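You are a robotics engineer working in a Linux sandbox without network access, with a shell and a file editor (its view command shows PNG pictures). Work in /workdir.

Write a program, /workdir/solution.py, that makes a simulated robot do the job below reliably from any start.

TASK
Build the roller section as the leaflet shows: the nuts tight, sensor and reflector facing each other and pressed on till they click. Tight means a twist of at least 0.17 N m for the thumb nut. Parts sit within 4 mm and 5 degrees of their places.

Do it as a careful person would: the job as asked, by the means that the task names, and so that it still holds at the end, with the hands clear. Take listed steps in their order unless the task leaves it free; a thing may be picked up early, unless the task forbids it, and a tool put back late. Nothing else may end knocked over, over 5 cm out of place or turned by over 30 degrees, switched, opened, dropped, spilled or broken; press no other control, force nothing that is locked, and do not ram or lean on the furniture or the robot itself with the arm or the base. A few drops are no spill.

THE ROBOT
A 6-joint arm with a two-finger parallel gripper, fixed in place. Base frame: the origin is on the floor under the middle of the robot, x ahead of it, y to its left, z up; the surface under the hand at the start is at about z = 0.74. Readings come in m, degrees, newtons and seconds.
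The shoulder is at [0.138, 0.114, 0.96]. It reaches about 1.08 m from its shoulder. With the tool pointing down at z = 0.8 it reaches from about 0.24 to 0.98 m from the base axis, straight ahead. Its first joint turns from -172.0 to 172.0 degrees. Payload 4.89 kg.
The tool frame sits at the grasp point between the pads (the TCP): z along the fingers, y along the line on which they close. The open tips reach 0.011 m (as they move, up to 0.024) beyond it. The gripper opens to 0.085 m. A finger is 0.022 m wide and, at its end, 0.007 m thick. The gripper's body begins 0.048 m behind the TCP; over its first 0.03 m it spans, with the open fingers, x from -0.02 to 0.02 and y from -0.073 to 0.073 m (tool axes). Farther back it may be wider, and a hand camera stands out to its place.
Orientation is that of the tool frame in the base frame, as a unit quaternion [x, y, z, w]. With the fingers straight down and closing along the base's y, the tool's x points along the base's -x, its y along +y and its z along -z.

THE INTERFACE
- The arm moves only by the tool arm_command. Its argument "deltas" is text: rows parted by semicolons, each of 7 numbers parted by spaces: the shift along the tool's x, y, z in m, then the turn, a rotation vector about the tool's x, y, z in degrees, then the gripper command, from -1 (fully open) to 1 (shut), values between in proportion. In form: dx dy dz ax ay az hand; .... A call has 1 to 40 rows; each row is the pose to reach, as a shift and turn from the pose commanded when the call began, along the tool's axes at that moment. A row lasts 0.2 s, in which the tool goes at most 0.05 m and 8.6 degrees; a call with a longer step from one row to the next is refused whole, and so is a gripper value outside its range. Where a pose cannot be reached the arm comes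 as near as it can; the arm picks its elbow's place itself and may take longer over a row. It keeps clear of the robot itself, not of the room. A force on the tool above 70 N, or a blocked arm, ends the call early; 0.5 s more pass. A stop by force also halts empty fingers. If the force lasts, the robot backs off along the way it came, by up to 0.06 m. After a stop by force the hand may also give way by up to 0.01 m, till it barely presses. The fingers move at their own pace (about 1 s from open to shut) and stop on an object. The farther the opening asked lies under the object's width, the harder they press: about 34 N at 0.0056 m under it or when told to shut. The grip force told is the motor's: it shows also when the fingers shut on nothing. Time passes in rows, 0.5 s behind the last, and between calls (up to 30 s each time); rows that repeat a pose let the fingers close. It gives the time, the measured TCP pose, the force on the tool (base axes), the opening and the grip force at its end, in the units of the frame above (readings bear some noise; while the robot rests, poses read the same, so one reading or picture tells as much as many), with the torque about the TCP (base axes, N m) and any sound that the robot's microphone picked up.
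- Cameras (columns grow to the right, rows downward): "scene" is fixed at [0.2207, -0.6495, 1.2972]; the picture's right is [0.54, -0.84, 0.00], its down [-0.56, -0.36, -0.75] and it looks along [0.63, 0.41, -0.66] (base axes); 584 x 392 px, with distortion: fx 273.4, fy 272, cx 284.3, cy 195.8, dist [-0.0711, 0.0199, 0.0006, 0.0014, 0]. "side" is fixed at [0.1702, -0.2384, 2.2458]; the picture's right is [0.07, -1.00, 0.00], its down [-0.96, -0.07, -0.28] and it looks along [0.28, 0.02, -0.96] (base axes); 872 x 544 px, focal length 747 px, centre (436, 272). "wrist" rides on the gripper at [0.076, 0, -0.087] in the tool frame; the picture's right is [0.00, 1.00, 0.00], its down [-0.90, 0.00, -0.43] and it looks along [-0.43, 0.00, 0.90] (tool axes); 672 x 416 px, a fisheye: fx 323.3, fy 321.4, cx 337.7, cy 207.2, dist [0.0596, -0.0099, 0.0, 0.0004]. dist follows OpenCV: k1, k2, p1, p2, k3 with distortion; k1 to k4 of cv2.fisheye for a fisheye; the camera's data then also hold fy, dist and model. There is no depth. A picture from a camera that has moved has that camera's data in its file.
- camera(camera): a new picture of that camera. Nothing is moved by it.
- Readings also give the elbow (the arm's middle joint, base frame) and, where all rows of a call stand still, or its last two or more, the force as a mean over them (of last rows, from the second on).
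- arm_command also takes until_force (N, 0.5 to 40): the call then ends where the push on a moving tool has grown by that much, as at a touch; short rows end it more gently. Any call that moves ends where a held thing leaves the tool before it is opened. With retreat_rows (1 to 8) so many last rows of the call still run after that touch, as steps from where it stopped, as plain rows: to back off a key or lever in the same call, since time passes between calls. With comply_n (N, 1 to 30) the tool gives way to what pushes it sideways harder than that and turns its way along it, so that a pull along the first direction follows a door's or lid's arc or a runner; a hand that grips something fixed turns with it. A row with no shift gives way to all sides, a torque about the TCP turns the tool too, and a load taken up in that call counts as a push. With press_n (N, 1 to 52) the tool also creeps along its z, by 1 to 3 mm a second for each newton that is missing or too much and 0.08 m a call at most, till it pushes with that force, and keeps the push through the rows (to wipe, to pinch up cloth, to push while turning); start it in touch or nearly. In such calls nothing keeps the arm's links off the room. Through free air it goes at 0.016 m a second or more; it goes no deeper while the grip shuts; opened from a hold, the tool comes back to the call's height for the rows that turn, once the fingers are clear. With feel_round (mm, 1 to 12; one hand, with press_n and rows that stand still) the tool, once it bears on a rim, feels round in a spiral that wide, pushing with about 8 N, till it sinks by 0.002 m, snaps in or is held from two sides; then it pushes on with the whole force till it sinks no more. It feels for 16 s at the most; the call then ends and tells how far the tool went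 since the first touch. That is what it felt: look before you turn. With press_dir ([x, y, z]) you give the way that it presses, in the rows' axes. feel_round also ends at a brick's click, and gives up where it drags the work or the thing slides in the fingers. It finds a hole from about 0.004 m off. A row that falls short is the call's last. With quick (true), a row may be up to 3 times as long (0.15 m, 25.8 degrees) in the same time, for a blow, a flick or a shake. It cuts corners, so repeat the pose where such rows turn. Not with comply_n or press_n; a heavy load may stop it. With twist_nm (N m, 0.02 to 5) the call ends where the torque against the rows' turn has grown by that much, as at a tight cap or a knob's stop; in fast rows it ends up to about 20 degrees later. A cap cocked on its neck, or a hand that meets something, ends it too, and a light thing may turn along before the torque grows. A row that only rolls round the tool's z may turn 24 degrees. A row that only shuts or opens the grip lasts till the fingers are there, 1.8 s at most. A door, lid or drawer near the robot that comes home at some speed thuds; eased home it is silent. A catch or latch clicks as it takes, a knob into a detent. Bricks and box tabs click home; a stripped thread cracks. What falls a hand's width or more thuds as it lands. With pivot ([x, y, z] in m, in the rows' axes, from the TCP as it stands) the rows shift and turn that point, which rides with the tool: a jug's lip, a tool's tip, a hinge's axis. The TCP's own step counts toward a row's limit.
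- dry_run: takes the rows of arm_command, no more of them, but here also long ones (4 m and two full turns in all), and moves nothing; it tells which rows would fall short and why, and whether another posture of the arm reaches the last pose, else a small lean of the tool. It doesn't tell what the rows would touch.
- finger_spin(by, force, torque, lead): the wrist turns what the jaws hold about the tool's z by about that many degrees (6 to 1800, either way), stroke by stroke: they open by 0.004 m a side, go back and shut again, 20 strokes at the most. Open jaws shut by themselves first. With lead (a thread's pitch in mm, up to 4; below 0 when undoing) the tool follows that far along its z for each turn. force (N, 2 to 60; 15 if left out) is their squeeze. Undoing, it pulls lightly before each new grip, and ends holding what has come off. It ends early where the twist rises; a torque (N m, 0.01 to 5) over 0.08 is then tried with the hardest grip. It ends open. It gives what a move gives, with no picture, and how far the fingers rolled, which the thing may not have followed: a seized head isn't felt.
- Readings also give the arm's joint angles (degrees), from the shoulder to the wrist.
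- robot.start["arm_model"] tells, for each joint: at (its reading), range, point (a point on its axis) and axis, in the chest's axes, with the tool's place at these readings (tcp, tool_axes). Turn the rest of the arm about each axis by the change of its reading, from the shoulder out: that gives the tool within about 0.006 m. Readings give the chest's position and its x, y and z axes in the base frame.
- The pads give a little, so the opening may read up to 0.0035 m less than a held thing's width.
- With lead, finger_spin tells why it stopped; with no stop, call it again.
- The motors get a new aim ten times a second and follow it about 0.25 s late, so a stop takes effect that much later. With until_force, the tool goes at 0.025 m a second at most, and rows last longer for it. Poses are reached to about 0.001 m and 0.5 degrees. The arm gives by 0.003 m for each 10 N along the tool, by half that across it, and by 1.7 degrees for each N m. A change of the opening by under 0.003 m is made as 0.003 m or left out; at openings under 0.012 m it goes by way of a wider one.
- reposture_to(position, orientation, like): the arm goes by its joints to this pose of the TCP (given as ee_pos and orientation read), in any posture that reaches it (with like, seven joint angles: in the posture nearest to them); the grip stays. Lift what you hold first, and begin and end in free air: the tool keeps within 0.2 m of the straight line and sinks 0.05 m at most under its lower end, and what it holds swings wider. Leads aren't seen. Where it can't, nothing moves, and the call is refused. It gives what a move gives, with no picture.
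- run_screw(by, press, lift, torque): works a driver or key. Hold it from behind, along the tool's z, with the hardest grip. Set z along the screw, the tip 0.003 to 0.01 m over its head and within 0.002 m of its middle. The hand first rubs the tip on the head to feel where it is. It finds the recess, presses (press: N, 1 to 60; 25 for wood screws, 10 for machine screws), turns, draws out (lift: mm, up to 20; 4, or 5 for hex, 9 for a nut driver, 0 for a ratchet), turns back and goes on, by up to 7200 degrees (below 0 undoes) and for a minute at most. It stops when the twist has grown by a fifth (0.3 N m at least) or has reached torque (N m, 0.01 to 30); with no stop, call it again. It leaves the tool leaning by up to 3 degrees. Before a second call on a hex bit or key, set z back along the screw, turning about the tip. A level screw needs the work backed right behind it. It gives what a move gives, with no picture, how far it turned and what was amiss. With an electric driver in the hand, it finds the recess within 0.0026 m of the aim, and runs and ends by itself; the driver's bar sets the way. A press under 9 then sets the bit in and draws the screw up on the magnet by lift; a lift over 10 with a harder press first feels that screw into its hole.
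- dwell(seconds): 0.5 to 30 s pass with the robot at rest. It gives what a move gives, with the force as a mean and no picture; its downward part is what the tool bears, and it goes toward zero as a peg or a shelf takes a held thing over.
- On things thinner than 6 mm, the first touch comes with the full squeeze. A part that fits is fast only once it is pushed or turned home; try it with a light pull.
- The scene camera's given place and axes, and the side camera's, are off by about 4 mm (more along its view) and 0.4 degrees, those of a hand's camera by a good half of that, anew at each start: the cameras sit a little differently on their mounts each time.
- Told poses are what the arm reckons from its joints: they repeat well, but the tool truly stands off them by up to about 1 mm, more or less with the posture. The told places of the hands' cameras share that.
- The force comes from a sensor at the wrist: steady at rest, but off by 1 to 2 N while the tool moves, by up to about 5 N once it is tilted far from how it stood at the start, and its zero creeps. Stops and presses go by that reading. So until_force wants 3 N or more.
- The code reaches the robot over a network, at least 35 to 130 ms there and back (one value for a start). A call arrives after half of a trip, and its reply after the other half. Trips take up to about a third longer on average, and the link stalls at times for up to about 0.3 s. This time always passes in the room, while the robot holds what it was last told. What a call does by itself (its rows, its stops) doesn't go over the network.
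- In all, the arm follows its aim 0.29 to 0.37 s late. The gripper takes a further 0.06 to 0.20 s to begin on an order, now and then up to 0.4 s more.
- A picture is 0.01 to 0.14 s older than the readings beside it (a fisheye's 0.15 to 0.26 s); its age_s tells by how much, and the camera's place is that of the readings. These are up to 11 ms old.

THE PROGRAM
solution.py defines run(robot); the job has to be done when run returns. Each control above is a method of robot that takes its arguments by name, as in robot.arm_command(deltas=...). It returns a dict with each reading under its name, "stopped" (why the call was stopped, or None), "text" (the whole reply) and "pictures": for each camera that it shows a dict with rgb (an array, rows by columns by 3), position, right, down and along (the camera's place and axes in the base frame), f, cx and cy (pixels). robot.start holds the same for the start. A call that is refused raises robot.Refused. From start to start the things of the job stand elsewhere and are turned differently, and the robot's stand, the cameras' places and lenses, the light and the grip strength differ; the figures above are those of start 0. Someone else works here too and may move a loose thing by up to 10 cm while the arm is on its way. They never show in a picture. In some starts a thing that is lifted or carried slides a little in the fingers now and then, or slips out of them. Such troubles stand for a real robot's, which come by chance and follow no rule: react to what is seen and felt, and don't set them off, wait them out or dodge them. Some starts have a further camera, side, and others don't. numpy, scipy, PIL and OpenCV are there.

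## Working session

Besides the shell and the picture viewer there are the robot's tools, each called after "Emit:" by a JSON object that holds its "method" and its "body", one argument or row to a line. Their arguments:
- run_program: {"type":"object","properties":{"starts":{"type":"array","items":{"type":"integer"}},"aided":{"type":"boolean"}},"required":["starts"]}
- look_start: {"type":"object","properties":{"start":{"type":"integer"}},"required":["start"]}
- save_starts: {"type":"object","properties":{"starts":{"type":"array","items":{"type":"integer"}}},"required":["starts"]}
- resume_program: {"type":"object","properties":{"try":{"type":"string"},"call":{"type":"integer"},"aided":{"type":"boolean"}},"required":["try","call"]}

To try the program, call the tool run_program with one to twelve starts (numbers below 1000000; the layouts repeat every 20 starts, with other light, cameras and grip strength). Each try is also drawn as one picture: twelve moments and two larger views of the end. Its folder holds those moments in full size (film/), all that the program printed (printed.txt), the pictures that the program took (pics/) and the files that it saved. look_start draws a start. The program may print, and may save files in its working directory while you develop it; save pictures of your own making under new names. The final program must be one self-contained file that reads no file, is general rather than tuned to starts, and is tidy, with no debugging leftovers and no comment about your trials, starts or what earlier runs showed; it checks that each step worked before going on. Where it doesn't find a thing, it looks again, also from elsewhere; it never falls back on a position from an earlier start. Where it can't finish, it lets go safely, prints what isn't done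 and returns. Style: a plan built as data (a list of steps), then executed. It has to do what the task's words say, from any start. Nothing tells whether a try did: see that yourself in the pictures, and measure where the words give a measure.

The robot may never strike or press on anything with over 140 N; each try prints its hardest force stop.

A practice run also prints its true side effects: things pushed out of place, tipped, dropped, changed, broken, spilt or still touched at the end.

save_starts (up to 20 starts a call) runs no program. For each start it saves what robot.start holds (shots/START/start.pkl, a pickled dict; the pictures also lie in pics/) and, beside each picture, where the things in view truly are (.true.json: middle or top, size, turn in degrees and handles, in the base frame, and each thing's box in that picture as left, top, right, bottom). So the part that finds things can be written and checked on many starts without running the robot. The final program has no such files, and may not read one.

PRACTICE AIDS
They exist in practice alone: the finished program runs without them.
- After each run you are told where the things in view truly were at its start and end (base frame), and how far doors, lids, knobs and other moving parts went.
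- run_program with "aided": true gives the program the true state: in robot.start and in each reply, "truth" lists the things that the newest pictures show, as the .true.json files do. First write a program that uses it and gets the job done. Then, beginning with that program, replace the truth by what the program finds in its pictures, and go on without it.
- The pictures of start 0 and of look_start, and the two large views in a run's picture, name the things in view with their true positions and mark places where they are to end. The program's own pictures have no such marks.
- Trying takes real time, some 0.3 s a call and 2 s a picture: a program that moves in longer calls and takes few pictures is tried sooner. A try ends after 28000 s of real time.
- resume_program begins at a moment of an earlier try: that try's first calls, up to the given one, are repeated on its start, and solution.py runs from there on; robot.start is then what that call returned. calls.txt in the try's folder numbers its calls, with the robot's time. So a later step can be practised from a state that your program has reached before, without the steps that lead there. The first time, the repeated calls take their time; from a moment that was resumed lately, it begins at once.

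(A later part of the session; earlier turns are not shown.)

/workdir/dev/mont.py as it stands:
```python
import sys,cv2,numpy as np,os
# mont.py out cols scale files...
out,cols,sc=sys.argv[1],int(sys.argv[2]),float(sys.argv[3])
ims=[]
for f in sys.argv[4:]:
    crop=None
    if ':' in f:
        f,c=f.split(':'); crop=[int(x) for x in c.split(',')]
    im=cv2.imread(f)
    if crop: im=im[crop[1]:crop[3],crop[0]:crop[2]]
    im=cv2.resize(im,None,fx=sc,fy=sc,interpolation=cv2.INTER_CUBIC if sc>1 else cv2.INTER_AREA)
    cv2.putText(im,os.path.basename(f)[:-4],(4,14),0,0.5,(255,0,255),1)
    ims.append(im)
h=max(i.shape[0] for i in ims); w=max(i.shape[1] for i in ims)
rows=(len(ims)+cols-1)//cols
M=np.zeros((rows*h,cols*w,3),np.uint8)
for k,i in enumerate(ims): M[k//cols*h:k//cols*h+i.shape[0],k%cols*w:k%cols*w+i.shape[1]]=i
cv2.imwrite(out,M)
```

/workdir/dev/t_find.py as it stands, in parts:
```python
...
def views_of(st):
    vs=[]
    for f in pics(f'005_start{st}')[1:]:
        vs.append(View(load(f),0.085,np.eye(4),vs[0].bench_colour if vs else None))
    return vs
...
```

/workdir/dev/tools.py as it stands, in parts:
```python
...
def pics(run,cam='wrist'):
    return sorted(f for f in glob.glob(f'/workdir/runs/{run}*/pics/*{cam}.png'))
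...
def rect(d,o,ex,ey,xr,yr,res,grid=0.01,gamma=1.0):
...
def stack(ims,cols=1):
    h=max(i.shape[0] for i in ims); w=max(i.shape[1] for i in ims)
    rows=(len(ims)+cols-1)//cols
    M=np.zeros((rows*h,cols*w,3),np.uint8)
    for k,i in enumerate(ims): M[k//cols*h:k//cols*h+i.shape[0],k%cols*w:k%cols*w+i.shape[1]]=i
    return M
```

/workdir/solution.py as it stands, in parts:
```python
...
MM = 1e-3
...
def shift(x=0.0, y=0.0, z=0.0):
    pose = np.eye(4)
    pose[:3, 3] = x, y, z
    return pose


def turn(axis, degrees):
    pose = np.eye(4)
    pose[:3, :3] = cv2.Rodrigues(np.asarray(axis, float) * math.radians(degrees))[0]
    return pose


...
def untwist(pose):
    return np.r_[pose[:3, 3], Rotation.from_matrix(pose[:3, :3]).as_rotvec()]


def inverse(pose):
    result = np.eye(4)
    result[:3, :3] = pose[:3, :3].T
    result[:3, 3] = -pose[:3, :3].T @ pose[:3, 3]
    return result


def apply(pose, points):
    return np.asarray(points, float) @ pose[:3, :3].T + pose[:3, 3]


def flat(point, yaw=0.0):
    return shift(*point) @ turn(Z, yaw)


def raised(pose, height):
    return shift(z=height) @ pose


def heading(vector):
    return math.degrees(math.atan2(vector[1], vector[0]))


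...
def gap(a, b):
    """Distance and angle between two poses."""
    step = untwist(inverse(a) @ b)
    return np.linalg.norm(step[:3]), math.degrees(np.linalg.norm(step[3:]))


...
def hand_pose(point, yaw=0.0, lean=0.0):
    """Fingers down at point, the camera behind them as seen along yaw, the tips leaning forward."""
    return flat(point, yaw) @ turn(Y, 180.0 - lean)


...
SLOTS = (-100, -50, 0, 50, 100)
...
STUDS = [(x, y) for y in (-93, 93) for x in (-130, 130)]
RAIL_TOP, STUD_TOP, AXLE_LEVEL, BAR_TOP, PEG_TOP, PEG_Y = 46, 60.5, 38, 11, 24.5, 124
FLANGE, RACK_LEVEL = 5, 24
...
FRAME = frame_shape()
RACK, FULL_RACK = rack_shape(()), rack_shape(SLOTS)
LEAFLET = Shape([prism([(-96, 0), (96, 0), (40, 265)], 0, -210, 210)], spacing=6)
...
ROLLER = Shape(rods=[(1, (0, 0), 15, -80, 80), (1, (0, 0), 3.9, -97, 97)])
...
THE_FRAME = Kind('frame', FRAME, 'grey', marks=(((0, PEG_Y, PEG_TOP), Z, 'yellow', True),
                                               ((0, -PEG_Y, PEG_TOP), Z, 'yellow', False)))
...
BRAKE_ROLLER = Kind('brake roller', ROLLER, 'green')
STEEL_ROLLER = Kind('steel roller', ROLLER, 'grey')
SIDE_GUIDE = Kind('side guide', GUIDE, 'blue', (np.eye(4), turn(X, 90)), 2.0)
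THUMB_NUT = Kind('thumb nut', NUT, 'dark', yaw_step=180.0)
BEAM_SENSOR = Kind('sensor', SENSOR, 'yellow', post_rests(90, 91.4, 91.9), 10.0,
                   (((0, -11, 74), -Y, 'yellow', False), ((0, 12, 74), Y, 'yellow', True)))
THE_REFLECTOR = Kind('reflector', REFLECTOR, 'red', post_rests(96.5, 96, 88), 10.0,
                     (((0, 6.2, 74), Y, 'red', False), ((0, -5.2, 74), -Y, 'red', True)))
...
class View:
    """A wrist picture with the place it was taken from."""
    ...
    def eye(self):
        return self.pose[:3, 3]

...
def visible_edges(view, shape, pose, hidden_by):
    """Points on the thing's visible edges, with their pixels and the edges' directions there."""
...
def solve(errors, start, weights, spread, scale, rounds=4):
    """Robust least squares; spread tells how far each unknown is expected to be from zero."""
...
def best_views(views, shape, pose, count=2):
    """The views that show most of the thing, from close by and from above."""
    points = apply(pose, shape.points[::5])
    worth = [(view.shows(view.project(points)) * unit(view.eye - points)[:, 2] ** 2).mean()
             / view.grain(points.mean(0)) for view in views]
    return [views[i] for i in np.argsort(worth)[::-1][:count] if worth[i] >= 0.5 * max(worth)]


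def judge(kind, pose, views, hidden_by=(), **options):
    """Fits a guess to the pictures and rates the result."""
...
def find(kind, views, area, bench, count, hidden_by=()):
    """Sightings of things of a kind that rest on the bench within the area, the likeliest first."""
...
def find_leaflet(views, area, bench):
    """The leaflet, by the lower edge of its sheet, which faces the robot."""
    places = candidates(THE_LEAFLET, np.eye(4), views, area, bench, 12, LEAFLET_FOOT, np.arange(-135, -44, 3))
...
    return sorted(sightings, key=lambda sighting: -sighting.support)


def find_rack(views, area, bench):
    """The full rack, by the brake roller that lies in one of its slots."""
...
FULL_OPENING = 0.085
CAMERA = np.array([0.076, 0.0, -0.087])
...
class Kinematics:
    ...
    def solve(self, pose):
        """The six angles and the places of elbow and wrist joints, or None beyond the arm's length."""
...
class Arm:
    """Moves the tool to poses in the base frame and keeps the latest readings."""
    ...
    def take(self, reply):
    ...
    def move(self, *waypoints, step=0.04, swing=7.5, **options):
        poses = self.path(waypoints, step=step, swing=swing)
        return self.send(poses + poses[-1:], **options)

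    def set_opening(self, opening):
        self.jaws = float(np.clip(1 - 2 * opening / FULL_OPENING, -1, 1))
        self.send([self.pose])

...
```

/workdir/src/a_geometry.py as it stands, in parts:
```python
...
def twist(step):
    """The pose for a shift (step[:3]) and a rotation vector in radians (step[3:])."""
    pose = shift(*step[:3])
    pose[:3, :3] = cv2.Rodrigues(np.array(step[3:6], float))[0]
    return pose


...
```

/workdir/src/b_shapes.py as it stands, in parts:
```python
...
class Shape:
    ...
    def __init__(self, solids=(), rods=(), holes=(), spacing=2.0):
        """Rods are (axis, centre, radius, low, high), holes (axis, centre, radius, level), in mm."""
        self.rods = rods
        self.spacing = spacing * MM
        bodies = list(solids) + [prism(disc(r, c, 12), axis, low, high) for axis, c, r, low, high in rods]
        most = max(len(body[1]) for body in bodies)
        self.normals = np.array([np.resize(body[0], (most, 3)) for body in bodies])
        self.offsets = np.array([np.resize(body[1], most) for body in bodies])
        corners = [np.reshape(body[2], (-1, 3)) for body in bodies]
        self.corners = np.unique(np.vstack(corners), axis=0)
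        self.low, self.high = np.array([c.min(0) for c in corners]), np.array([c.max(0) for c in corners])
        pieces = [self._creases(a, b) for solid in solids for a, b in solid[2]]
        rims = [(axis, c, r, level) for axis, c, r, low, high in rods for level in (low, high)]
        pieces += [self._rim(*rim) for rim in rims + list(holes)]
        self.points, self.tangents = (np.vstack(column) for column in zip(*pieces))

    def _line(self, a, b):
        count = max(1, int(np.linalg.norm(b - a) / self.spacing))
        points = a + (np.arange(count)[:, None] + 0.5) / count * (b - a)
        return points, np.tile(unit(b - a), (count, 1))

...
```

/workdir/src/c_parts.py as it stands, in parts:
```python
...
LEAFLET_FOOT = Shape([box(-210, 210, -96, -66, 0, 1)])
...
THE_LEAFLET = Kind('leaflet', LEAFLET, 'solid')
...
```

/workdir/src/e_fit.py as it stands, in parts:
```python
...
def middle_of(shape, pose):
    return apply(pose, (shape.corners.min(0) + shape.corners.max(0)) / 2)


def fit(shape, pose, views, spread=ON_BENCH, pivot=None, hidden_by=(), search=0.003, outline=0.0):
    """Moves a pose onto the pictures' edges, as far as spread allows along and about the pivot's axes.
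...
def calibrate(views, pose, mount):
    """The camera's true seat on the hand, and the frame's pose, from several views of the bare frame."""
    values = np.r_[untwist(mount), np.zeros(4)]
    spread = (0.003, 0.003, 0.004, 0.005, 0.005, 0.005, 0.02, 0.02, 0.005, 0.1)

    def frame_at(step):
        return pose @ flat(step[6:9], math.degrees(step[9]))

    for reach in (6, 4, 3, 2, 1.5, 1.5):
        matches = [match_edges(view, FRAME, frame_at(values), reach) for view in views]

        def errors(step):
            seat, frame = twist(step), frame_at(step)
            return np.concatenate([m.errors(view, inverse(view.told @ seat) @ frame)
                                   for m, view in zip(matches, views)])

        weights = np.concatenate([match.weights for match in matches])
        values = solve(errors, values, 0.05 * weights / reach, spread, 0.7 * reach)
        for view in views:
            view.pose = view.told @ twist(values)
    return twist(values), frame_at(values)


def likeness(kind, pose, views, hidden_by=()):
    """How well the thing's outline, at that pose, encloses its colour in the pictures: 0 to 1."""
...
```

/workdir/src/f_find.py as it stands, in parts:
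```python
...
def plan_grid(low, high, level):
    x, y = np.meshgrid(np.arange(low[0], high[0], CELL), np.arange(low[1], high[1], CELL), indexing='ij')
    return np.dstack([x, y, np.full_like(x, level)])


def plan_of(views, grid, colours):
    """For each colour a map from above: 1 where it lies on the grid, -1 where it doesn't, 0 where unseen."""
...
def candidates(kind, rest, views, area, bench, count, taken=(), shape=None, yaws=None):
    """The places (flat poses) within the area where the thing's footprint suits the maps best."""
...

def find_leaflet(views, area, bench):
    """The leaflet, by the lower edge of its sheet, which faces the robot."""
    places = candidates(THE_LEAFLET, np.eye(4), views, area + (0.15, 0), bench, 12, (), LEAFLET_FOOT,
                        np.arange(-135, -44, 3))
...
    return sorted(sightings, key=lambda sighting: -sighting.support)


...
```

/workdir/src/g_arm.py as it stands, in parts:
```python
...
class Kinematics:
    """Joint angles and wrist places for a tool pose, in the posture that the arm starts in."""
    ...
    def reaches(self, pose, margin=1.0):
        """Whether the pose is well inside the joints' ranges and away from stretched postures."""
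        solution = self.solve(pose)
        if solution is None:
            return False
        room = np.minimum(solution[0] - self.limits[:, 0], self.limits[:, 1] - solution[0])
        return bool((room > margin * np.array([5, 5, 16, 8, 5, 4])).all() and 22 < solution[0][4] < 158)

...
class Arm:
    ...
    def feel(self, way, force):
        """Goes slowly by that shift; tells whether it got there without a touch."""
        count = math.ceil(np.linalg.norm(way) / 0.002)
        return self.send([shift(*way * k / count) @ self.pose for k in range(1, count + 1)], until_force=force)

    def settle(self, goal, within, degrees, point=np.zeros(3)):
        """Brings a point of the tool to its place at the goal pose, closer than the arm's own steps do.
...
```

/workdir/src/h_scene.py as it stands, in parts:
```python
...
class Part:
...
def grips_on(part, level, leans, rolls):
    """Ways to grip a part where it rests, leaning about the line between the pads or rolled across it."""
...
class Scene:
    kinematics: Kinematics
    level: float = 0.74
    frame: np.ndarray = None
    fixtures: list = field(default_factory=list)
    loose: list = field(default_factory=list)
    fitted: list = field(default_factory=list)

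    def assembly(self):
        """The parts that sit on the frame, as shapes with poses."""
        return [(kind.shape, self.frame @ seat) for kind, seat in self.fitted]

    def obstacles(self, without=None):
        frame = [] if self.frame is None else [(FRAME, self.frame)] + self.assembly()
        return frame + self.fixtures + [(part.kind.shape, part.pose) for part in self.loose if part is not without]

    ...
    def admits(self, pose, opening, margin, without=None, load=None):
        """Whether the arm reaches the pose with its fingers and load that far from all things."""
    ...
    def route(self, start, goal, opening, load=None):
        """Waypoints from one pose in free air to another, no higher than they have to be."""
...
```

```bash
cd /workdir; cat > src/i_worker.py <<'E'


# ---------------------------------------------------------------- looking, carrying, picking up

WORK_AREA = np.array([[0.28, -0.80], [1.08, 0.50]])
# Where the camera goes to see the whole bench: x, y and the tool's lean.
OVERVIEWS = ((0.62, 0.22, -14), (0.62, -0.08, -14), (0.44, -0.40, -18), (0.60, -0.45, -10), (0.66, -0.42, 10),
             (0.66, -0.08, 8))
OTHER_OVERVIEWS = ((0.74, 0.25, 0), (0.46, 0.15, -20), (0.44, -0.15, -20), (0.45, -0.60, -15), (0.72, -0.55, 0),
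                   (0.76, -0.25, 0))
OVERVIEW_HEIGHT = 0.45
IN_FINGERS = (0.004, 0.0002, 0.004, 0.003, 0.1, 0.002)
FRAME_PLAY = (0.005, 0.005, 0.0005, 0.002, 0.002, 0.03)


class Setback(Exception):
    """Something went wrong that another attempt may mend."""


def eye_pose(eye, yaw, lean):
    return hand_pose(eye, yaw, lean) @ shift(*-CAMERA)


def around(point, radius):
    return point[:2] + np.array([[-radius], [radius]])


class Worker:
    """The arm, its camera and what is known of the bench."""

    def __init__(self, robot):
        self.robot = robot
        self.arm = Arm(robot)
        self.scene = Scene(self.arm.kinematics)
        self.mount, self.bench_colour = np.eye(4), None
        self.part = self.held = self.width = None

    def look(self):
        picture = self.robot.camera(camera='wrist')['pictures']['wrist']
        view = View(picture, self.arm.opening, self.mount, self.bench_colour)
        self.bench_colour = view.bench_colour
        return view

    def load(self):
        """Points of the held part in the tool's axes."""
        return apply(self.held, self.part.kind.shape.hull) if self.part else None

    def travel(self, goal):
        waypoints = self.scene.route(self.arm.pose, goal, self.arm.opening, self.load())
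        if waypoints is None:
            raise Setback('there is no free way for the hand')
        pace = dict(step=0.025, swing=5.0) if self.part else {}
        if not self.arm.move(*waypoints, **pace):
            raise Setback('the arm was stopped on its way')

    def overview(self, stations):
        views = []
        for x, y, lean in stations:
            self.travel(eye_pose((x, y, self.scene.level + OVERVIEW_HEIGHT), 0.4 * heading((x, y)), lean))
            views.append(self.look())
        return views

    def search(self, what, finder, views):
        """The finder's result from these views, or else with further ones."""
        result = finder(views)
        if not result:
            views += self.overview(OTHER_OVERVIEWS)
            result = finder(views)
        if not result:
            raise Setback('the %s cannot be found' % what)
        return result

    def survey(self, counts):
        """Finds the frame, calibrates the camera on it, and finds everything else."""
        scene = self.scene
        self.arm.set_opening(FULL_OPENING)
        views = self.overview(OVERVIEWS)
        scene.frame = self.search('frame', lambda v: [s for s in find(THE_FRAME, v, WORK_AREA, scene.level, 2)
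                                                      if s.support > 0.4], views)[0].pose
        leaflet = self.search('leaflet', lambda v: [s for s in find_leaflet(v, WORK_AREA, scene.level)
                                                    if s.support > 0.3], views)[0].pose
        scene.fixtures = [(LEAFLET, leaflet)]
        close = []
        for yaw in (30, 110, -130, -50):
            yaw += heading(scene.frame[:3, 3])
            self.travel(flat(scene.frame[:3, 3], yaw) @ eye_pose((-0.05, 0, 0.31), 0, 0))
            close.append(self.look())
        scene.frame = fit(FRAME, scene.frame, close, outline=0.01).pose
        self.mount, scene.frame = calibrate(close + best_views(views, FRAME, scene.frame, 3), scene.frame, self.mount)
        trace('mount', untwist(self.mount) * 1e3, 'frame', scene.frame[:3, 3], heading(scene.frame[:, 0]))  # dev
        for view in views:
            view.pose = view.told @ self.mount
        rack = self.search('rack', lambda v: [s for s in find_rack(v, WORK_AREA, scene.level) if s.likeness > 0.88],
                           views)[0].pose
        scene.fixtures.append((RACK, rack))
        seats = [rack @ shift(x * MM, 0, RACK_LEVEL * MM) for x in SLOTS]
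        brake = max(seats, key=lambda seat: likeness(BRAKE_ROLLER, seat, best_views(views, ROLLER, seat)))
        scene.loose = [Part(BRAKE_ROLLER if seat is brake else STEEL_ROLLER, seat) for seat in seats]
        for kind, count in counts.items():
            if kind.shape is not ROLLER:
                scene.loose += self.search(kind.name, lambda v: self.parts_in(v, kind, count), views)
        trace('loose', [(p.kind.name, p.middle.round(4)) for p in scene.loose])  # dev

    def sightings(self, views, kind, area, count):
        others = [(shape, pose) for shape, pose in self.scene.obstacles()
                  if not any(pose is part.pose for part in self.scene.loose)]
        found = find(kind, views, area, self.scene.level, count, others)
        trace('sightings', kind.name, [(s.pose[:2, 3].round(4), round(s.likeness, 2), round(s.support, 2)) for s in found])  # dev
        kept = []
        for sighting in found:
            middle = middle_of(kind.shape, sighting.pose)
            apart = all(np.linalg.norm(middle - other.middle) > 0.02 for other in kept)
            if sighting.likeness > 0.72 and sighting.support > 0.35 and apart:
                kept.append(Part(kind, sighting.pose))
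        return kept

    def parts_in(self, views, kind, count):
        found = self.sightings(views, kind, WORK_AREA, 2 * count + 1)
        return found[:count] if len(found) >= count else None

    def locate(self, part):
        """Measures a loose part from close by."""
        view = self.look()
        if part.kind.shape is ROLLER:
            sighting = judge(part.kind, part.pose, [view], self.scene.obstacles(part))
            trace('roller', (sighting.pose - part.pose)[:3, 3] * 1e3, sighting.likeness, sighting.support)  # dev
            part.pose = sighting.pose
        else:
            found = self.sightings([view], part.kind, around(part.middle, 0.02), 1)
            if not found:
                raise Setback('the %s is no longer where it was' % part.kind.name)
            trace('located', (found[0].middle - part.middle) * 1e3)  # dev
            part.pose = found[0].pose
        sketch('locate', view, [(part.kind.shape, part.pose)])  # dev

    def pick(self, part, choose):
        """Takes a part by the grip that choose gives for it once it has been seen from close by."""
        arm = self.arm
        grip = choose(part)
        for _ in range(4):
            hover = grip.pose @ shift(z=-0.07)
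            arm.jaws = -1.0
            self.travel(hover)
            self.locate(part)
            grip = choose(part)
            if gap(hover, grip.pose @ shift(z=-0.07))[0] < 0.015 and gap(hover, grip.pose)[1] < 20:
                break
        trace('grip', part.kind.name, grip.lean, grip.roll, grip.width, grip.pose[:3, 3])  # dev
        arm.set_opening(grip.opening)
        above = grip.pose @ shift(z=-0.035)
        arm.move(above)
        arm.settle(above, 0.4 * MM, 0.4)
        if not arm.feel(grip.pose[:3, 3] - above[:3, 3], 8):
            raise Setback('a finger met something beside the %s' % part.kind.name)
        arm.set_opening(0)
        if not -0.0045 < arm.opening - grip.width < 0.002:
            raise Setback('the fingers did not shut squarely on the %s' % part.kind.name)
        self.scene.loose.remove(part)
        self.part, self.held, self.width = part, grip.held, grip.width
        arm.move(raised(arm.pose, 0.04), step=0.008)
        return grip

    def measure_held(self, view):
        result = fit(self.part.kind.shape, self.arm.pose @ self.held, [view], IN_FINGERS, self.arm.pose)
        held = inverse(self.arm.pose) @ result.pose
        trace('held', untwist(held @ inverse(self.held)) * 1e3, result.support, result.count)  # dev
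        self.held = held

    def measure_frame(self, view):
        hidden_by = self.scene.assembly() + ([(self.part.kind.shape, self.arm.pose @ self.held)] if self.part else [])
        pivot = shift(*self.arm.pose[:2, 3], self.scene.level + RAIL_TOP * MM)
        result = fit(FRAME, self.scene.frame, [view], FRAME_PLAY, pivot, hidden_by)
        trace('frame', untwist(inverse(pivot) @ result.pose @ inverse(self.scene.frame) @ pivot) * 1e3, result.support, result.count)  # dev
        self.scene.frame = result.pose
        sketch('frame', view, [(FRAME, result.pose)] + hidden_by[-1:])  # dev

    def release(self, opening):
        self.arm.set_opening(opening)
        self.part = None
        self.arm.move(self.arm.pose @ shift(z=-0.05), step=0.01)
E
python3 - <<'E'
s=open('/workdir/src/b_shapes.py').read()
s=s.replace("        pieces = [self._creases","        self.hull = np.vstack([self.corners] + [self._line(a, b, 0.008)[0] for body in bodies for a, b in body[2]])\n        pieces = [self._creases")
s=s.replace("""    def _line(self, a, b):
        count = max(1, int(np.linalg.norm(b - a) / self.spacing))""","""    def _line(self, a, b, spacing=None):
        count = max(1, int(np.linalg.norm(b - a) / (spacing or self.spacing)))""")
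open('/workdir/src/b_shapes.py','w').write(s)
s=open('/workdir/src/e_fit.py').read()
s=s.replace("0.02, 0.02, 0.005, 0.1)","0.02, 0.02, 0.0001, 0.1)")
open('/workdir/src/e_fit.py','w').write(s)
E
cat > dev/log.py <<'E'


import pickle as _pickle
np.set_printoptions(precision=4, suppress=True, linewidth=220)
_T = {'f': None, 'n': 0}
def trace(*a):
    if _T['f'] is None: _T['f'] = open('trace.txt', 'w', buffering=1)
    print('%3d' % _T['n'], *[round(float(x), 3) if isinstance(x, (float, np.floating)) else x for x in a], file=_T['f'])
def sketch(name, view, items):
    sc = 2
    im = cv2.resize((255 * (view.rgb[:, :, ::-1] / 255.) ** 0.8).astype(np.uint8), None, fx=sc, fy=sc, interpolation=cv2.INTER_CUBIC)
    for k, (shape, pose) in enumerate(items):
        _, uv, _ = visible_edges(view, shape, pose, items[k + 1:])
        for u, v in uv:
            cv2.circle(im, (int(round(((u + .5) * sc - .5) * 16)), int(round(((v + .5) * sc - .5) * 16))), 12, (0, 255, 0) if k == 0 else (255, 0, 255), -1, cv2.LINE_AA, 4)
    cv2.imwrite('sk_%03d_%s.jpg' % (_T['n'], name), im)
class Logged:
    def __init__(self, robot):
        self._r = robot; self.start = robot.start; self.Refused = robot.Refused; self.log = []; self.truth = robot.start.get('truth')
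    def __getattr__(self, name):
        f = getattr(self._r, name)
        def call(**kw):
            r = f(**kw); _T['n'] += 1
            self.log.append((_T['n'], name, kw, {k: v for k, v in r.items() if k != 'pictures'}))
            if r.get('truth'): self.truth = r['truth']
            extra = [l for l in r['text'].split('\n') if l and l.split(':')[0] not in ('time_s','ee_pos','orientation','contact_force','mean force','ft_torque','opening','grasp_force','joint angles','elbow','chest position','chest axes',"joints allow a turn about the tool's z of",'taken')]
            opts = {k: v for k, v in kw.items() if k != 'deltas'}
            if name != 'camera' and (extra or opts):
                trace('   >', name, opts, 't', r.get('time_s'), r.get('ee_pos'), 'F', r.get('contact_force'), 'T', r.get('ft_torque'), 'o', r.get('opening'), extra)
            return r
        return call
    def save(self):
        _pickle.dump(self.log, open('log.pkl', 'wb'))
E
cat > dev/e4.py <<'E'

def direct(w, seats):
    def choose(part):
        best = None
        for grip in sorted(grips_on(part, w.scene.level, (0,), (0,)), key=lambda g: g.cost):
            if w.scene.admits(grip.pose, grip.opening, 0.001, part):
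                for seat in seats:
                    goal = w.scene.frame @ seat @ inverse(grip.held)
                    if w.scene.admits(goal, grip.opening, 0.001):
                        k = w.scene.kinematics
                        cost = grip.cost + 0.02 * (abs(k.solve(goal)[0][5]) + abs(k.solve(grip.pose)[0][5]))
                        if best is None or cost < best[0]: best = cost, grip, seat
        w.seat = best[2]
        return best[1]
    return choose

def bring(w, seat, look, clear, within, degrees):
    w.travel(raised(w.scene.frame @ seat @ inverse(w.held), look))
    v = w.look(); w.measure_held(v); w.measure_frame(v)
    goal = w.scene.frame @ seat @ inverse(w.held)
    w.arm.move(raised(goal, clear)); w.arm.settle(raised(goal, clear), within, degrees, w.held[:3, 3])
    trace('settled', untwist(inverse(raised(goal, clear)) @ w.arm.pose) * 1e3)
    return goal

def run(robot):
    robot = Logged(robot)
    try:
        w = Worker(robot)
        w.survey({SIDE_GUIDE: 2, THUMB_NUT: 4, BEAM_SENSOR: 1, THE_REFLECTOR: 1})
        trace([(t['name'], t['centre']) for t in robot.truth or []])
        for x in (50, -100, -50, 0, 100):
            kind = BRAKE_ROLLER if x == 50 else STEEL_ROLLER
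            part = [p for p in w.scene.loose if p.kind is kind][0]
            seat = shift(x * MM, 0, AXLE_LEVEL * MM)
            w.pick(part, direct(w, [seat, seat @ turn(Z, 180)]))
            goal = bring(w, w.seat, 0.03, 0.017, 0.5 * MM, 0.25)
            w.arm.feel(-0.020 * Z, 6)
            trace('depth', (w.arm.pose - goal)[:3, 3] * 1e3)
            w.release(0.04); w.scene.fitted.append((kind, seat))
        for seat in (shift(0, 0.093, RAIL_TOP * MM), turn(Z, 180) @ shift(0, 0.093, RAIL_TOP * MM)):
            part = [p for p in w.scene.loose if p.kind is SIDE_GUIDE][0]
            w.pick(part, direct(w, [seat]))
            goal = bring(w, w.seat, 0.03, 0.018, 0.3 * MM, 0.1)
            w.arm.feel(-0.021 * Z, 6)
            trace('depth', (w.arm.pose - goal)[:3, 3] * 1e3)
            w.release(0.02); w.scene.fitted.append((SIDE_GUIDE, seat))
        for sx, sy in STUDS[:1]:
            part = min([p for p in w.scene.loose if p.kind is THUMB_NUT], key=lambda p: np.linalg.norm(p.middle))
            seat = shift(sx * MM, sy * MM, STUD_TOP * MM)
            w.pick(part, direct(w, [seat @ turn(Z, a) for a in range(0, 360, 30)]))
            goal = bring(w, w.seat, 0.03, 0.004, 0.3 * MM, 1)
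            w.arm.feel(-0.012 * Z, 4)
            trace('depth', (w.arm.pose - goal)[:3, 3] * 1e3)
            w.look()
            for k in range(4):
                w.arm.take(robot.finger_spin(by=1800, force=15, torque=0.25, lead=0.8))
                trace('depth', (w.arm.pose - goal)[:3, 3] * 1e3)
                w.look()
    finally:
        robot.save()
E
cat > dev/mk <<'E'
#!/bin/bash
cd /workdir; cat src/*.py dev/log.py "$@" > solution.py; python3 -m py_compile solution.py
E
chmod +x dev/mk; dev/mk dev/e4.py
```

```text
(no output)
```

Emit:
{"method": "run_program", "body": {
  "starts": [0],
  "aided": true
}}

```text
start 0: the program crashed; ended at 39 s after 21 calls; force stops 0; side effects: none; picture: runs/008_start0/film.png
truly, at the start (base frame, m): roller frame middle [0.565, -0.156, 0.77], turned -92.0 degrees; steel roller middle [0.58, 0.264, 0.764], turned -90.0 degrees; steel roller middle [0.58, 0.114, 0.764], turned -90.0 degrees; steel roller middle [0.58, 0.066, 0.764], turned -90.0 degrees; brake roller middle [0.58, 0.214, 0.764], turned -90.0 degrees; steel roller middle [0.58, 0.164, 0.764], turned -90.0 degrees; side guide middle [0.577, -0.389, 0.755], turned 174.0 degrees; side guide middle [0.707, -0.493, 0.755], turned 171.0 degrees; thumb nut middle [0.567, -0.562, 0.748], turned -151.0 degrees; thumb nut middle [0.502, -0.625, 0.748], turned 27.0 degrees; thumb nut middle [0.776, -0.244, 0.748], turned -84.0 degrees; thumb nut middle [0.675, -0.616, 0.748], turned 6.0 degrees; beam sensor middle [0.833, -0.613, 0.754], turned 148.0 degrees; reflector middle [0.467, -0.505, 0.751], turned -134.0 degrees
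truly, at the end (base frame, m): roller frame middle [0.565, -0.156, 0.77], turned -92.0 degrees; steel roller middle [0.58, 0.264, 0.764], turned -90.0 degrees; steel roller middle [0.58, 0.114, 0.764], turned -90.0 degrees; steel roller middle [0.58, 0.066, 0.764], turned -90.0 degrees; brake roller middle [0.58, 0.214, 0.764], turned -90.0 degrees; steel roller middle [0.58, 0.164, 0.764], turned -90.0 degrees; side guide middle [0.577, -0.389, 0.755], turned 174.0 degrees; side guide middle [0.707, -0.493, 0.755], turned 171.0 degrees; thumb nut middle [0.567, -0.562, 0.748], turned -151.0 degrees; thumb nut middle [0.502, -0.625, 0.748], turned 27.0 degrees; thumb nut middle [0.776, -0.244, 0.748], turned -84.0 degrees; thumb nut middle [0.675, -0.616, 0.748], turned 6.0 degrees; beam sensor middle [0.833, -0.613, 0.754], turned 148.0 degrees; reflector middle [0.467, -0.505, 0.751], turned -134.0 degrees
Traceback (most recent call last):
  File "solution.py", line 1177, in run
    w.survey({SIDE_GUIDE: 2, THUMB_NUT: 4, BEAM_SENSOR: 1, THE_REFLECTOR: 1})
    ~~~~~~~~^^^^^^^^^^^^^^^^^^^^^^^^^^^^^^^^^^^^^^^^^^^^^^^^^^^^^^^^^^^^^^^^^
  File "solution.py", line 1015, in survey
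    leaflet = self.search('leaflet', lambda v: [s for s in find_leaflet(v, WORK_AREA, scene.level)
              ~~~~~~~~~~~^^^^^^^^^^^^^^^^^^^^^^^^^^^^^^^^^^^^^^^^^^^^^^^^^^^^^^^^^^^^^^^^^^^^^^^^^
  File "solution.py", line 1002, in search
    views += self.overview(OTHER_OVERVIEWS)
             ~~~~~~~~~~~~~^^^^^^^^^^^^^^^^^
  File "solution.py", line 994, in overview
    self.travel(eye_pose((x, y, self.scene.level + OVERVIEW_HEIGHT), 0.4 * heading((x, y)), lean))
    ~~~~~~~~~~~^^^^^^^^^^^^^^^^^^^^^^^^^^^^^^^^^^^^^^^^^^^^^^^^^^^^^^^^^^^^^^^^^^^^^^^^^^^^^^^^^^^
  File "solution.py", line 986, in travel
    raise Setback('there is no free way for the hand')
<run_path>.Setback: there is no free way for the hand
```

```bash
cd /workdir; cut -c1-330 $(ls -d runs/* | tail -1)/trace.txt
```

```text
cut: runs/008_start0/trace.txt: No such file or directory
```

```bash
cd /workdir; wc -l src/*; cd dev; export OMP_NUM_THREADS=1; cat >> core.py <<'E'
def trace(*a): print(*a)
def sketch(*a): pass
E
python3 - <<'E'
from core import *
vs=[]
for f in pics('008_start0')[1:7]: vs.append(View(load(f),0.085,np.eye(4),vs[0].bench_colour if vs else None))
pl=candidates(THE_LEAFLET, np.eye(4), vs, WORK_AREA+(0.15,0), 0.74, 12, (), LEAFLET_FOOT, np.arange(-135, -44, 3))
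for p in pl: print(p[:2,3],heading(p[:,0]))
for s in find_leaflet(vs,WORK_AREA,0.74): print(s.pose[:2,3],s.support,s.likeness)
grid=plan_grid((0.2,-0.9),(1.4,0.7),0.74)
m=plan_of(vs,grid,('solid',))[0]
cv2.imwrite('../v/a.png',np.uint8(127+127*m))
E
```

```text
   82 src/a_geometry.py
  107 src/b_shapes.py
  103 src/c_parts.py
  171 src/d_view.py
  103 src/e_fit.py
  114 src/f_find.py
  138 src/g_arm.py
  117 src/h_scene.py
  180 src/i_worker.py
 1115 total
[ 0.4491 -0.4609] -90.0
[ 0.4491 -0.4859] -90.0
[ 0.4491 -0.3884] -90.0
[ 0.4491 -0.5084] -90.0
[ 0.4491 -0.3659] -90.0
[ 0.4516 -0.0034] -90.0
[ 0.4516 -0.0284] -90.0
[ 0.4516 -0.0709] -90.0
[ 0.4516 -0.1234] -90.0
[ 0.4516 -0.0934] -90.0
[ 0.4516 -0.1509] -90.0
[ 0.4516 -0.1734] -90.0
[ 0.4545 -0.0857] 0.1211141618958771 0.39871141536026217
[ 0.4547 -0.4057] 0.11438104939015747 0.28215387180128365
[ 0.4508 -0.0293] 0.1062571798074044 0.3921728495719527
[ 0.4528 -0.0936] 0.10129015563661867 0.3916815381208561
[ 0.4591 -0.1724] 0.09703626447312456 0.40174556325450006
[ 0.4559 -0.1747] 0.09496911042199604 0.3965293503982087
[0.4475 0.0353] 0.09418590759896424 0.417030493212361
[ 0.4492 -0.0861] 0.09350295846169793 0.41214820457975004
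[ 0.4516 -0.3955] 0.08808274084690138 0.28742024634071445
[ 0.4643 -0.505 ] 0.07081074948905909 0.2185366402339576
[ 0.4657 -0.4937] 0.06580041220972999 0.21928624994485862
[ 0.4198 -0.4684] 0.05037847475455504 0.39764830383914396
```

View /workdir/v/a.png

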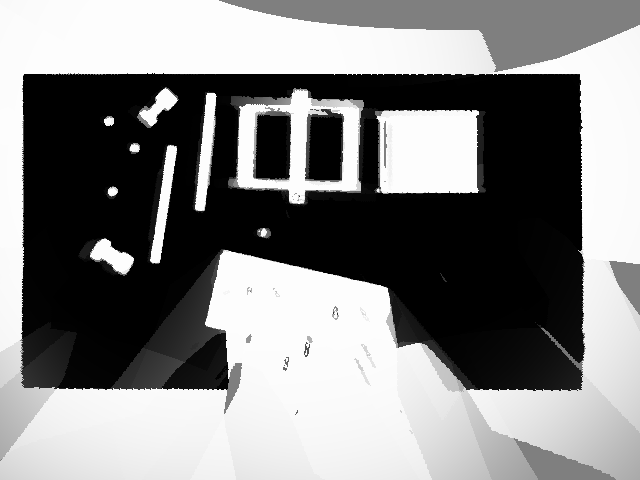

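```bash
cd /workdir; export OMP_NUM_THREADS=1; python3 - <<'E'
s=open('src/f_find.py').read()
s=s.replace("views, area + (0.15, 0), bench, 12, (), LEAFLET_FOOT,\n                        np.arange","views, area + [(0.15, 0.2), (-0.05, -0.2)], bench, 6,\n                        shape=LEAFLET_FOOT, yaws=np.arange")
s=s.replace('''def find_leaflet(''','''def find_bench(views, level):
    """The corners of the bench's top."""
    grid = plan_grid((0.15, -1.0), (1.4, 1.0), level)
    _, labels, sizes, _ = cv2.connectedComponentsWithStats(np.uint8(plan_of(views, grid, ('solid',))[0] < -0.5))
    top = grid[labels == 1 + sizes[1:, cv2.CC_STAT_AREA].argmax(), :2]
    return np.percentile(top, (0.3, 99.7), axis=0)


def find_leaflet(''')
open('src/f_find.py','w').write(s)
s=open('src/i_worker.py').read()
s=s.replace("WORK_AREA = np.array([[0.28, -0.80], [1.08, 0.50]])\n","").replace("v, WORK_AREA, scene","v, scene.area, scene").replace("kind, WORK_AREA,","kind, self.scene.area,")
s=s.replace("        views = self.overview(OVERVIEWS)\n","        views = self.overview(OVERVIEWS)\n        scene.area = find_bench(views, scene.level)\n        trace('bench', scene.area.ravel())  # dev\n")
open('src/i_worker.py','w').write(s)
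s=open('src/h_scene.py').read()
s=s.replace("    frame: np.ndarray = None\n","    area: np.ndarray = None\n    frame: np.ndarray = None\n")
open('src/h_scene.py','w').write(s)
E
grep -n "def find_leaflet" -A6 src/f_find.py; cd dev; python3 - <<'E'
from core import *
K=Kinematics(pickle.load(open('../shots/0/start.pkl','rb')))
for x,y,lean in OVERVIEWS+OTHER_OVERVIEWS:
    p=eye_pose((x,y,1.19),0.4*heading((x,y)),lean); s=K.solve(p); print(x,y,lean,K.reaches(p),s and s[0].round())
from t_find import views_of
for st in (21,31,35,37):
    vs=views_of(st); A=find_bench(vs,0.74); print(A.ravel(),[(s.pose[:2,3].round(3),round(s.support,2)) for s in find_leaflet(vs,A,0.74)[:3]])
E
```

```text
107:def find_leaflet(views, area, bench):
108-    """The leaflet, by the lower edge of its sheet, which faces the robot."""
109-    places = candidates(THE_LEAFLET, np.eye(4), views, area + [(0.15, 0.2), (-0.05, -0.2)], bench, 6,
110-                        shape=LEAFLET_FOOT, yaws=np.arange(-135, -44, 3))
111-    sightings = [judge(THE_LEAFLET, place, views, search=0.006, outline=0.03) for place in places]
112-    return sorted(sightings, key=lambda sighting: -sighting.support)
113-
0.62 0.22 -14 True [ 8. 29. 58. 74. 90.  1.]
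0.62 -0.08 -14 True [-19.  24.  66.  77.  94. -15.]
0.44 -0.4 -18 True [-53.  22.  71.  78. 100. -35.]
0.6 -0.45 -10 True [-46.  46.  32.  69.  95. -31.]
0.66 -0.42 10 True [-44.  41.  40.  90.  85. -30.]
0.66 -0.08 8 True [-19.  21.  71. 100.  88. -16.]
0.74 0.25 0 True [ 9. 46. 31. 77. 90.  2.]
0.46 0.15 -20 True [ 3.  7. 89. 76. 91. -4.]
0.44 -0.15 -20 True [-33.   4.  93.  78.  98. -24.]
0.45 -0.6 -15 True [-62.  50.  25.  63. 100. -40.]
0.72 -0.55 0 False None
0.76 -0.25 0 True [-28.  52.  20.  72.  90. -21.]
[ 0.485  -0.695   1.275   0.7075] [(array([1.044, 0.092]), np.float64(0.55)), (array([1.044, 0.092]), np.float64(0.55)), (array([1.044, 0.092]), np.float64(0.54))]
[ 0.4825 -0.8425  1.265   0.5425] [(array([ 1.051, -0.183]), np.float64(0.61)), (array([ 1.051, -0.183]), np.float64(0.61)), (array([ 1.051, -0.183]), np.float64(0.61))]
[ 0.4875 -0.6975  1.2725  0.7025] [(array([1.038, 0.095]), np.float64(0.64)), (array([1.038, 0.095]), np.float64(0.64)), (array([1.038, 0.095]), np.float64(0.64))]
[ 0.5325 -0.7425  1.3075  0.64  ] [(array([ 1.107, -0.133]), np.float64(0.54)), (array([ 1.107, -0.133]), np.float64(0.54)), (array([ 1.107, -0.133]), np.float64(0.54))]
```

```bash
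cd /workdir; sed -i 's/(0.72, -0.55, 0)/(0.64, -0.55, 10)/' src/i_worker.py; dev/mk dev/e4.py
```

```text
(no output)
```

Emit:
{"method": "run_program", "body": {
  "starts": [0],
  "aided": true
}}

```text
start 0: the program crashed; ended at 96 s after 41 calls; force stops 0; side effects: none; picture: runs/009_start0/film.png
truly, at the start (base frame, m): roller frame middle [0.565, -0.156, 0.77], turned -92.0 degrees; steel roller middle [0.58, 0.264, 0.764], turned -90.0 degrees; steel roller middle [0.58, 0.114, 0.764], turned -90.0 degrees; steel roller middle [0.58, 0.066, 0.764], turned -90.0 degrees; brake roller middle [0.58, 0.214, 0.764], turned -90.0 degrees; steel roller middle [0.58, 0.164, 0.764], turned -90.0 degrees; side guide middle [0.577, -0.389, 0.755], turned 174.0 degrees; side guide middle [0.707, -0.493, 0.755], turned 171.0 degrees; thumb nut middle [0.567, -0.562, 0.748], turned -151.0 degrees; thumb nut middle [0.502, -0.625, 0.748], turned 27.0 degrees; thumb nut middle [0.776, -0.244, 0.748], turned -84.0 degrees; thumb nut middle [0.675, -0.616, 0.748], turned 6.0 degrees; beam sensor middle [0.833, -0.613, 0.754], turned 148.0 degrees; reflector middle [0.467, -0.505, 0.751], turned -134.0 degrees
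truly, at the end (base frame, m): roller frame middle [0.565, -0.156, 0.77], turned -92.0 degrees; steel roller middle [0.58, 0.264, 0.764], turned -90.0 degrees; steel roller middle [0.58, 0.114, 0.764], turned -90.0 degrees; steel roller middle [0.58, 0.066, 0.764], turned -90.0 degrees; brake roller middle [0.565, -0.206, 0.779], turned -92.0 degrees; steel roller middle [0.58, 0.164, 0.764], turned -90.0 degrees; side guide middle [0.577, -0.389, 0.755], turned 174.0 degrees; side guide middle [0.707, -0.493, 0.755], turned 171.0 degrees; thumb nut middle [0.567, -0.562, 0.748], turned -151.0 degrees; thumb nut middle [0.502, -0.625, 0.748], turned 27.0 degrees; thumb nut middle [0.776, -0.244, 0.748], turned -84.0 degrees; thumb nut middle [0.675, -0.616, 0.748], turned 6.0 degrees; beam sensor middle [0.833, -0.613, 0.754], turned 148.0 degrees; reflector middle [0.467, -0.505, 0.751], turned -134.0 degrees; leaflet middle [0.96, -0.163, 0.873], turned -103.0 degrees
Traceback (most recent call last):
  File "solution.py", line 1193, in run
    w.pick(part, direct(w, [seat, seat @ turn(Z, 180)]))
    ~~~~~~^^^^^^^^^^^^^^^^^^^^^^^^^^^^^^^^^^^^^^^^^^^^^^
  File "solution.py", line 1090, in pick
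    grip = choose(part)
  File "solution.py", line 1171, in choose
    w.seat = best[2]
             ~~~~^^^
TypeError: 'NoneType' object is not subscriptable
```

```bash
cd /workdir; cut -c1-330 $(ls -d runs/* | tail -1)/trace.txt
```

```text
 13 bench [ 0.385 -0.84   1.17   0.55 ]
 21 mount [-2.0462  0.3617  0.6424  3.3715  1.1094 -2.9036] frame [ 0.5649 -0.1553  0.7407] -91.692
 21 sightings side guide [(array([ 0.7067, -0.4927]), np.float64(1.0), np.float64(0.87)), (array([ 0.5767, -0.3885]), np.float64(1.0), np.float64(0.78)), (array([ 1.1022, -0.2453]), np.float64(0.0), np.float64(0.0))]
 21 sightings thumb nut [(array([ 0.675 , -0.6159]), np.float64(0.9), np.float64(0.73)), (array([ 0.5671, -0.5615]), np.float64(0.9), np.float64(0.67)), (array([ 0.7758, -0.2435]), np.float64(0.87), np.float64(0.7)), (array([ 0.5028, -0.6254]), np.float64(0.86), np.float64(0.66)), (array([ 0.4735, -0.1275]), np.float64(0.54), np
 21 sightings sensor [(array([ 0.8101, -0.6508]), np.float64(0.96), np.float64(0.74)), (array([ 0.8101, -0.6509]), np.float64(0.96), np.float64(0.74)), (array([ 0.8152, -0.6404]), np.float64(0.51), np.float64(0.31)), (array([ 0.8488, -0.5891]), np.float64(0.48), np.float64(0.32)), (array([ 0.8332, -0.624 ]), np.float64(0.34), np
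 21 sightings reflector [(array([ 0.5002, -0.5354]), np.float64(0.98), np.float64(0.62)), (array([ 0.4566, -0.4959]), np.float64(0.67), np.float64(0.25)), (array([ 0.4873, -0.5212]), np.float64(0.64), np.float64(0.22)), (array([ 0.8966, -0.043 ]), np.float64(0.22), np.float64(0.32))]
 21 loose [('steel roller', array([0.5798, 0.065 , 0.7642])), ('steel roller', array([0.5797, 0.115 , 0.7642])), ('steel roller', array([0.5796, 0.165 , 0.7642])), ('brake roller', array([0.5794, 0.215 , 0.7642])), ('steel roller', array([0.5793, 0.265 , 0.7642])), ('side guide', array([ 0.7067, -0.4927,  0.7545])), ('side guide
 21 [('roller frame', [0.565, -0.156, 0.77]), ('steel roller', [0.58, 0.264, 0.764]), ('steel roller', [0.58, 0.114, 0.764]), ('steel roller', [0.58, 0.066, 0.764]), ('brake roller', [0.58, 0.214, 0.764]), ('steel roller', [0.58, 0.164, 0.764]), ('side guide', [0.577, -0.389, 0.755]), ('side guide', [0.707, -0.493, 0.755]), ('th
 23 roller [-1.0038  0.2987 -0.038 ] 0.989 0.639
 23 grip brake roller 0 0 0.03 [0.5784 0.2153 0.7757]
 26    > arm_command {'until_force': 8} t 69.3 [0.5788, 0.215, 0.7759] F [0.1, 0.1, 0.9] T [0.01, 0.04, 0.0] o 0.04 []
 30 held [-0.4419  0.4604  0.4891 -1.1709 45.4319  0.4905] 0.399 138
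 30 frame [ 0.3995 -0.0055  0.2065 -0.0099  0.7286  0.2184] 0.737 895
 36 settled [ 0.2243  0.0745  0.2222 -5.0358  1.1409  1.273 ]
 37    > arm_command {'until_force': 6} t 88.6 [0.563, -0.206, 0.7933] F [0.1, 0.1, -1.7] T [0.03, 0.02, -0.03] o 0.029 ["stopped in row 10: the force on the tool changed by as much as was asked; the commanded pose now lies on the row's line, as far along as the tool got"]
 37 depth [-0.3118 -0.2195  2.3679]
 41 roller [-1.05    1.7385 -0.0001] 0.765 0.704
```

```bash
cd /workdir; R=$(ls -d runs/* | tail -1); ls $R; python3 dev/mont.py v/a.png 1 1 $R/sk_030_frame.jpg $R/sk_041_locate.jpg
```

```text
calls.txt
film
film.png
log.pkl
pics
printed.txt
sk_023_locate.jpg
sk_030_frame.jpg
sk_041_locate.jpg
solution.py
trace.txt
```

View /workdir/v/a.png

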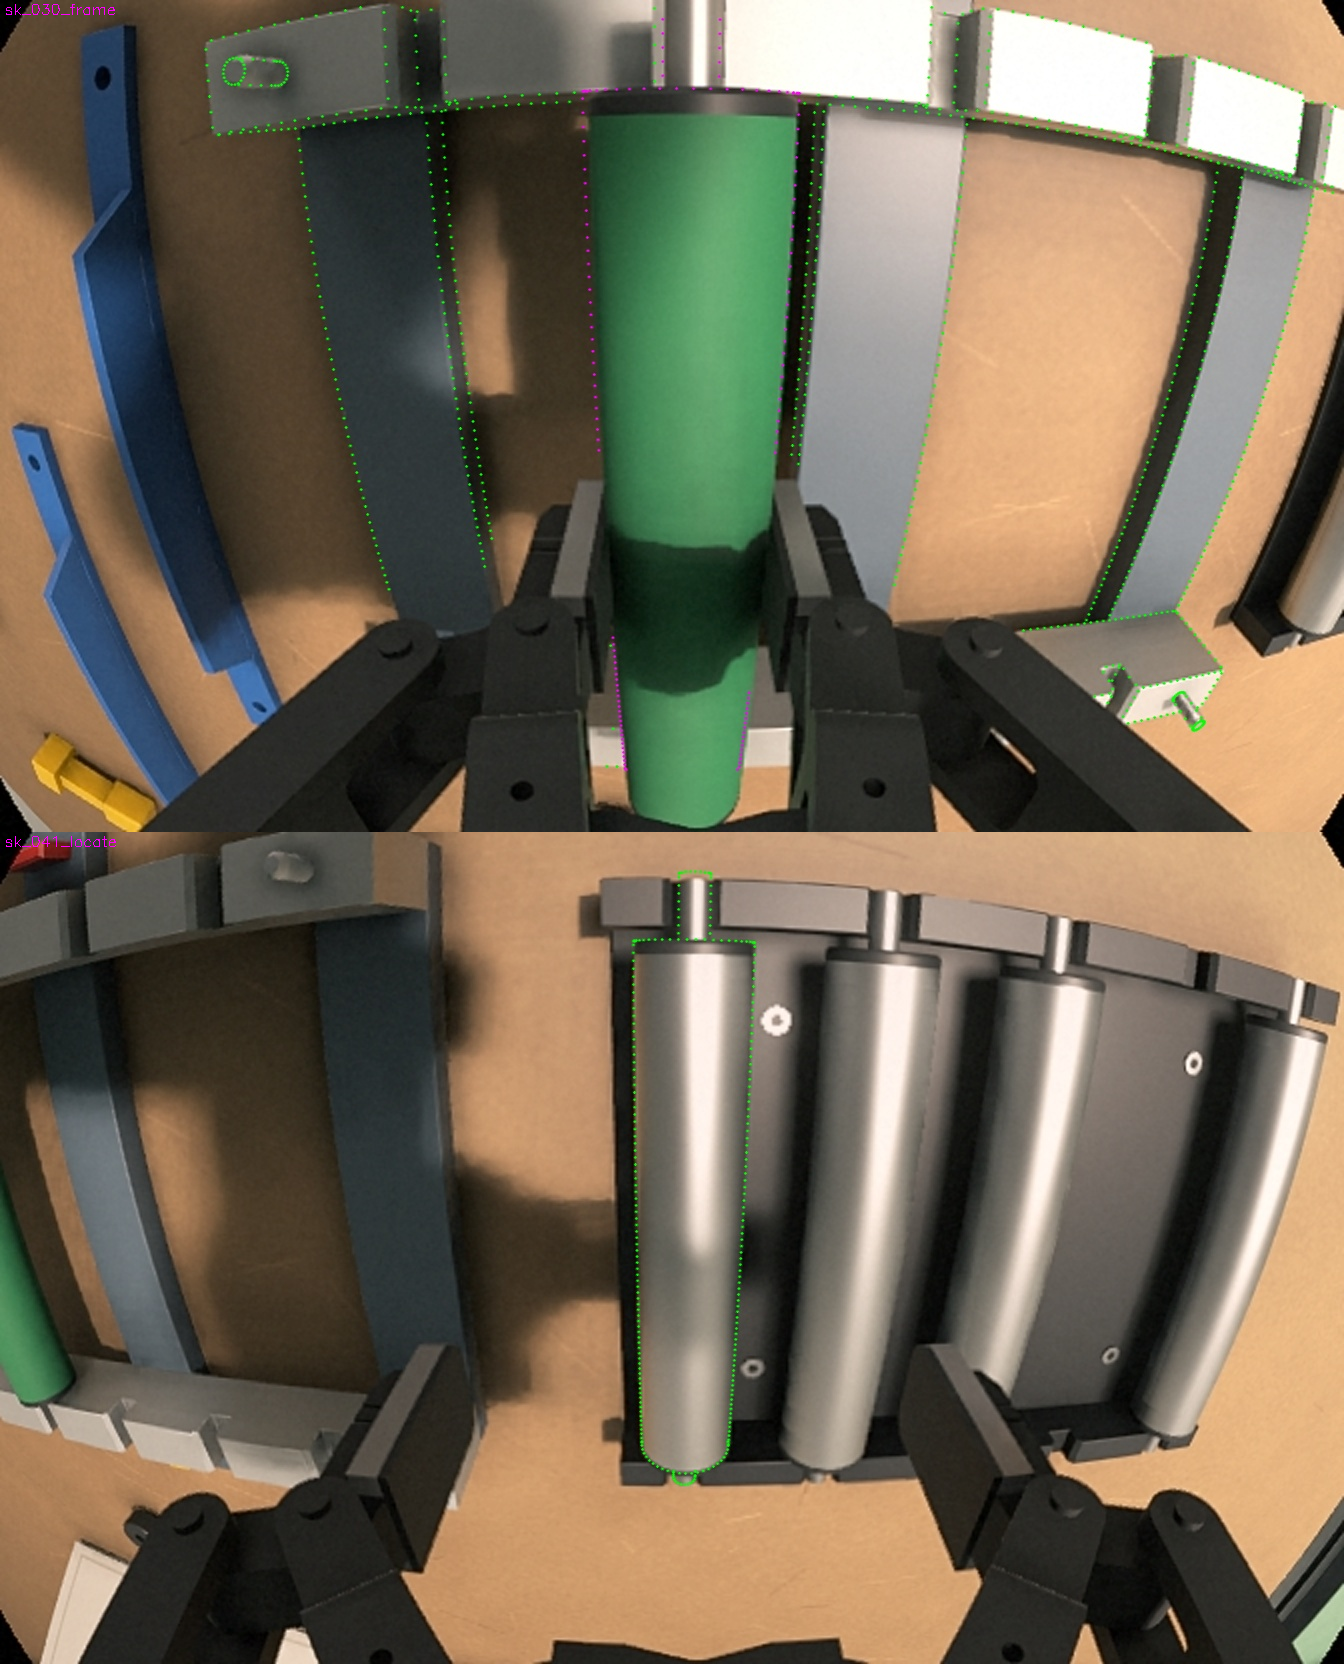

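```bash
cd /workdir/dev; export OMP_NUM_THREADS=1; python3 - <<'E'
from core import *
from tools import rect
mount=twist(np.array([-2.0462,0.3617,0.6424,3.3715,1.1094,-2.9036])*1e-3)
ims=[]
for f,c in (('023',(0.5794,0.215)),('041',(0.5798,0.0667))):
    d=load(f'../runs/009_start0/pics/{f}_wrist.png'); v=View(d,0.085,mount)
    d['position']=v.eye; d['right'],d['down'],d['along']=v.pose[:3,:3].T
    print(v.eye)
    for z in (0.764,0.779):
        ims.append(rect(d,(*c,z),Y,-X,(-0.025,0.025),(0.068,0.102),0.00015,grid=0.005,gamma=0.6))
    for z in (0.764,0.779):
        ims.append(rect(d,(*c,z),Y,-X,(-0.025,0.025),(-0.102,-0.068),0.00015,grid=0.005,gamma=0.6))
cv2.imwrite('../v/a.png',stack(ims,4))
E
```

```text
Traceback (most recent call last):
  File "<stdin>", line 6, in <module>
  File "/workdir/dev/tools.py", line 5, in load
    d=json.load(open(f+'.json'))
                ~~~~^^^^^^^^^^^
FileNotFoundError: [Errno 2] No such file or directory: '../runs/009_start0/pics/023_wrist.json'
```

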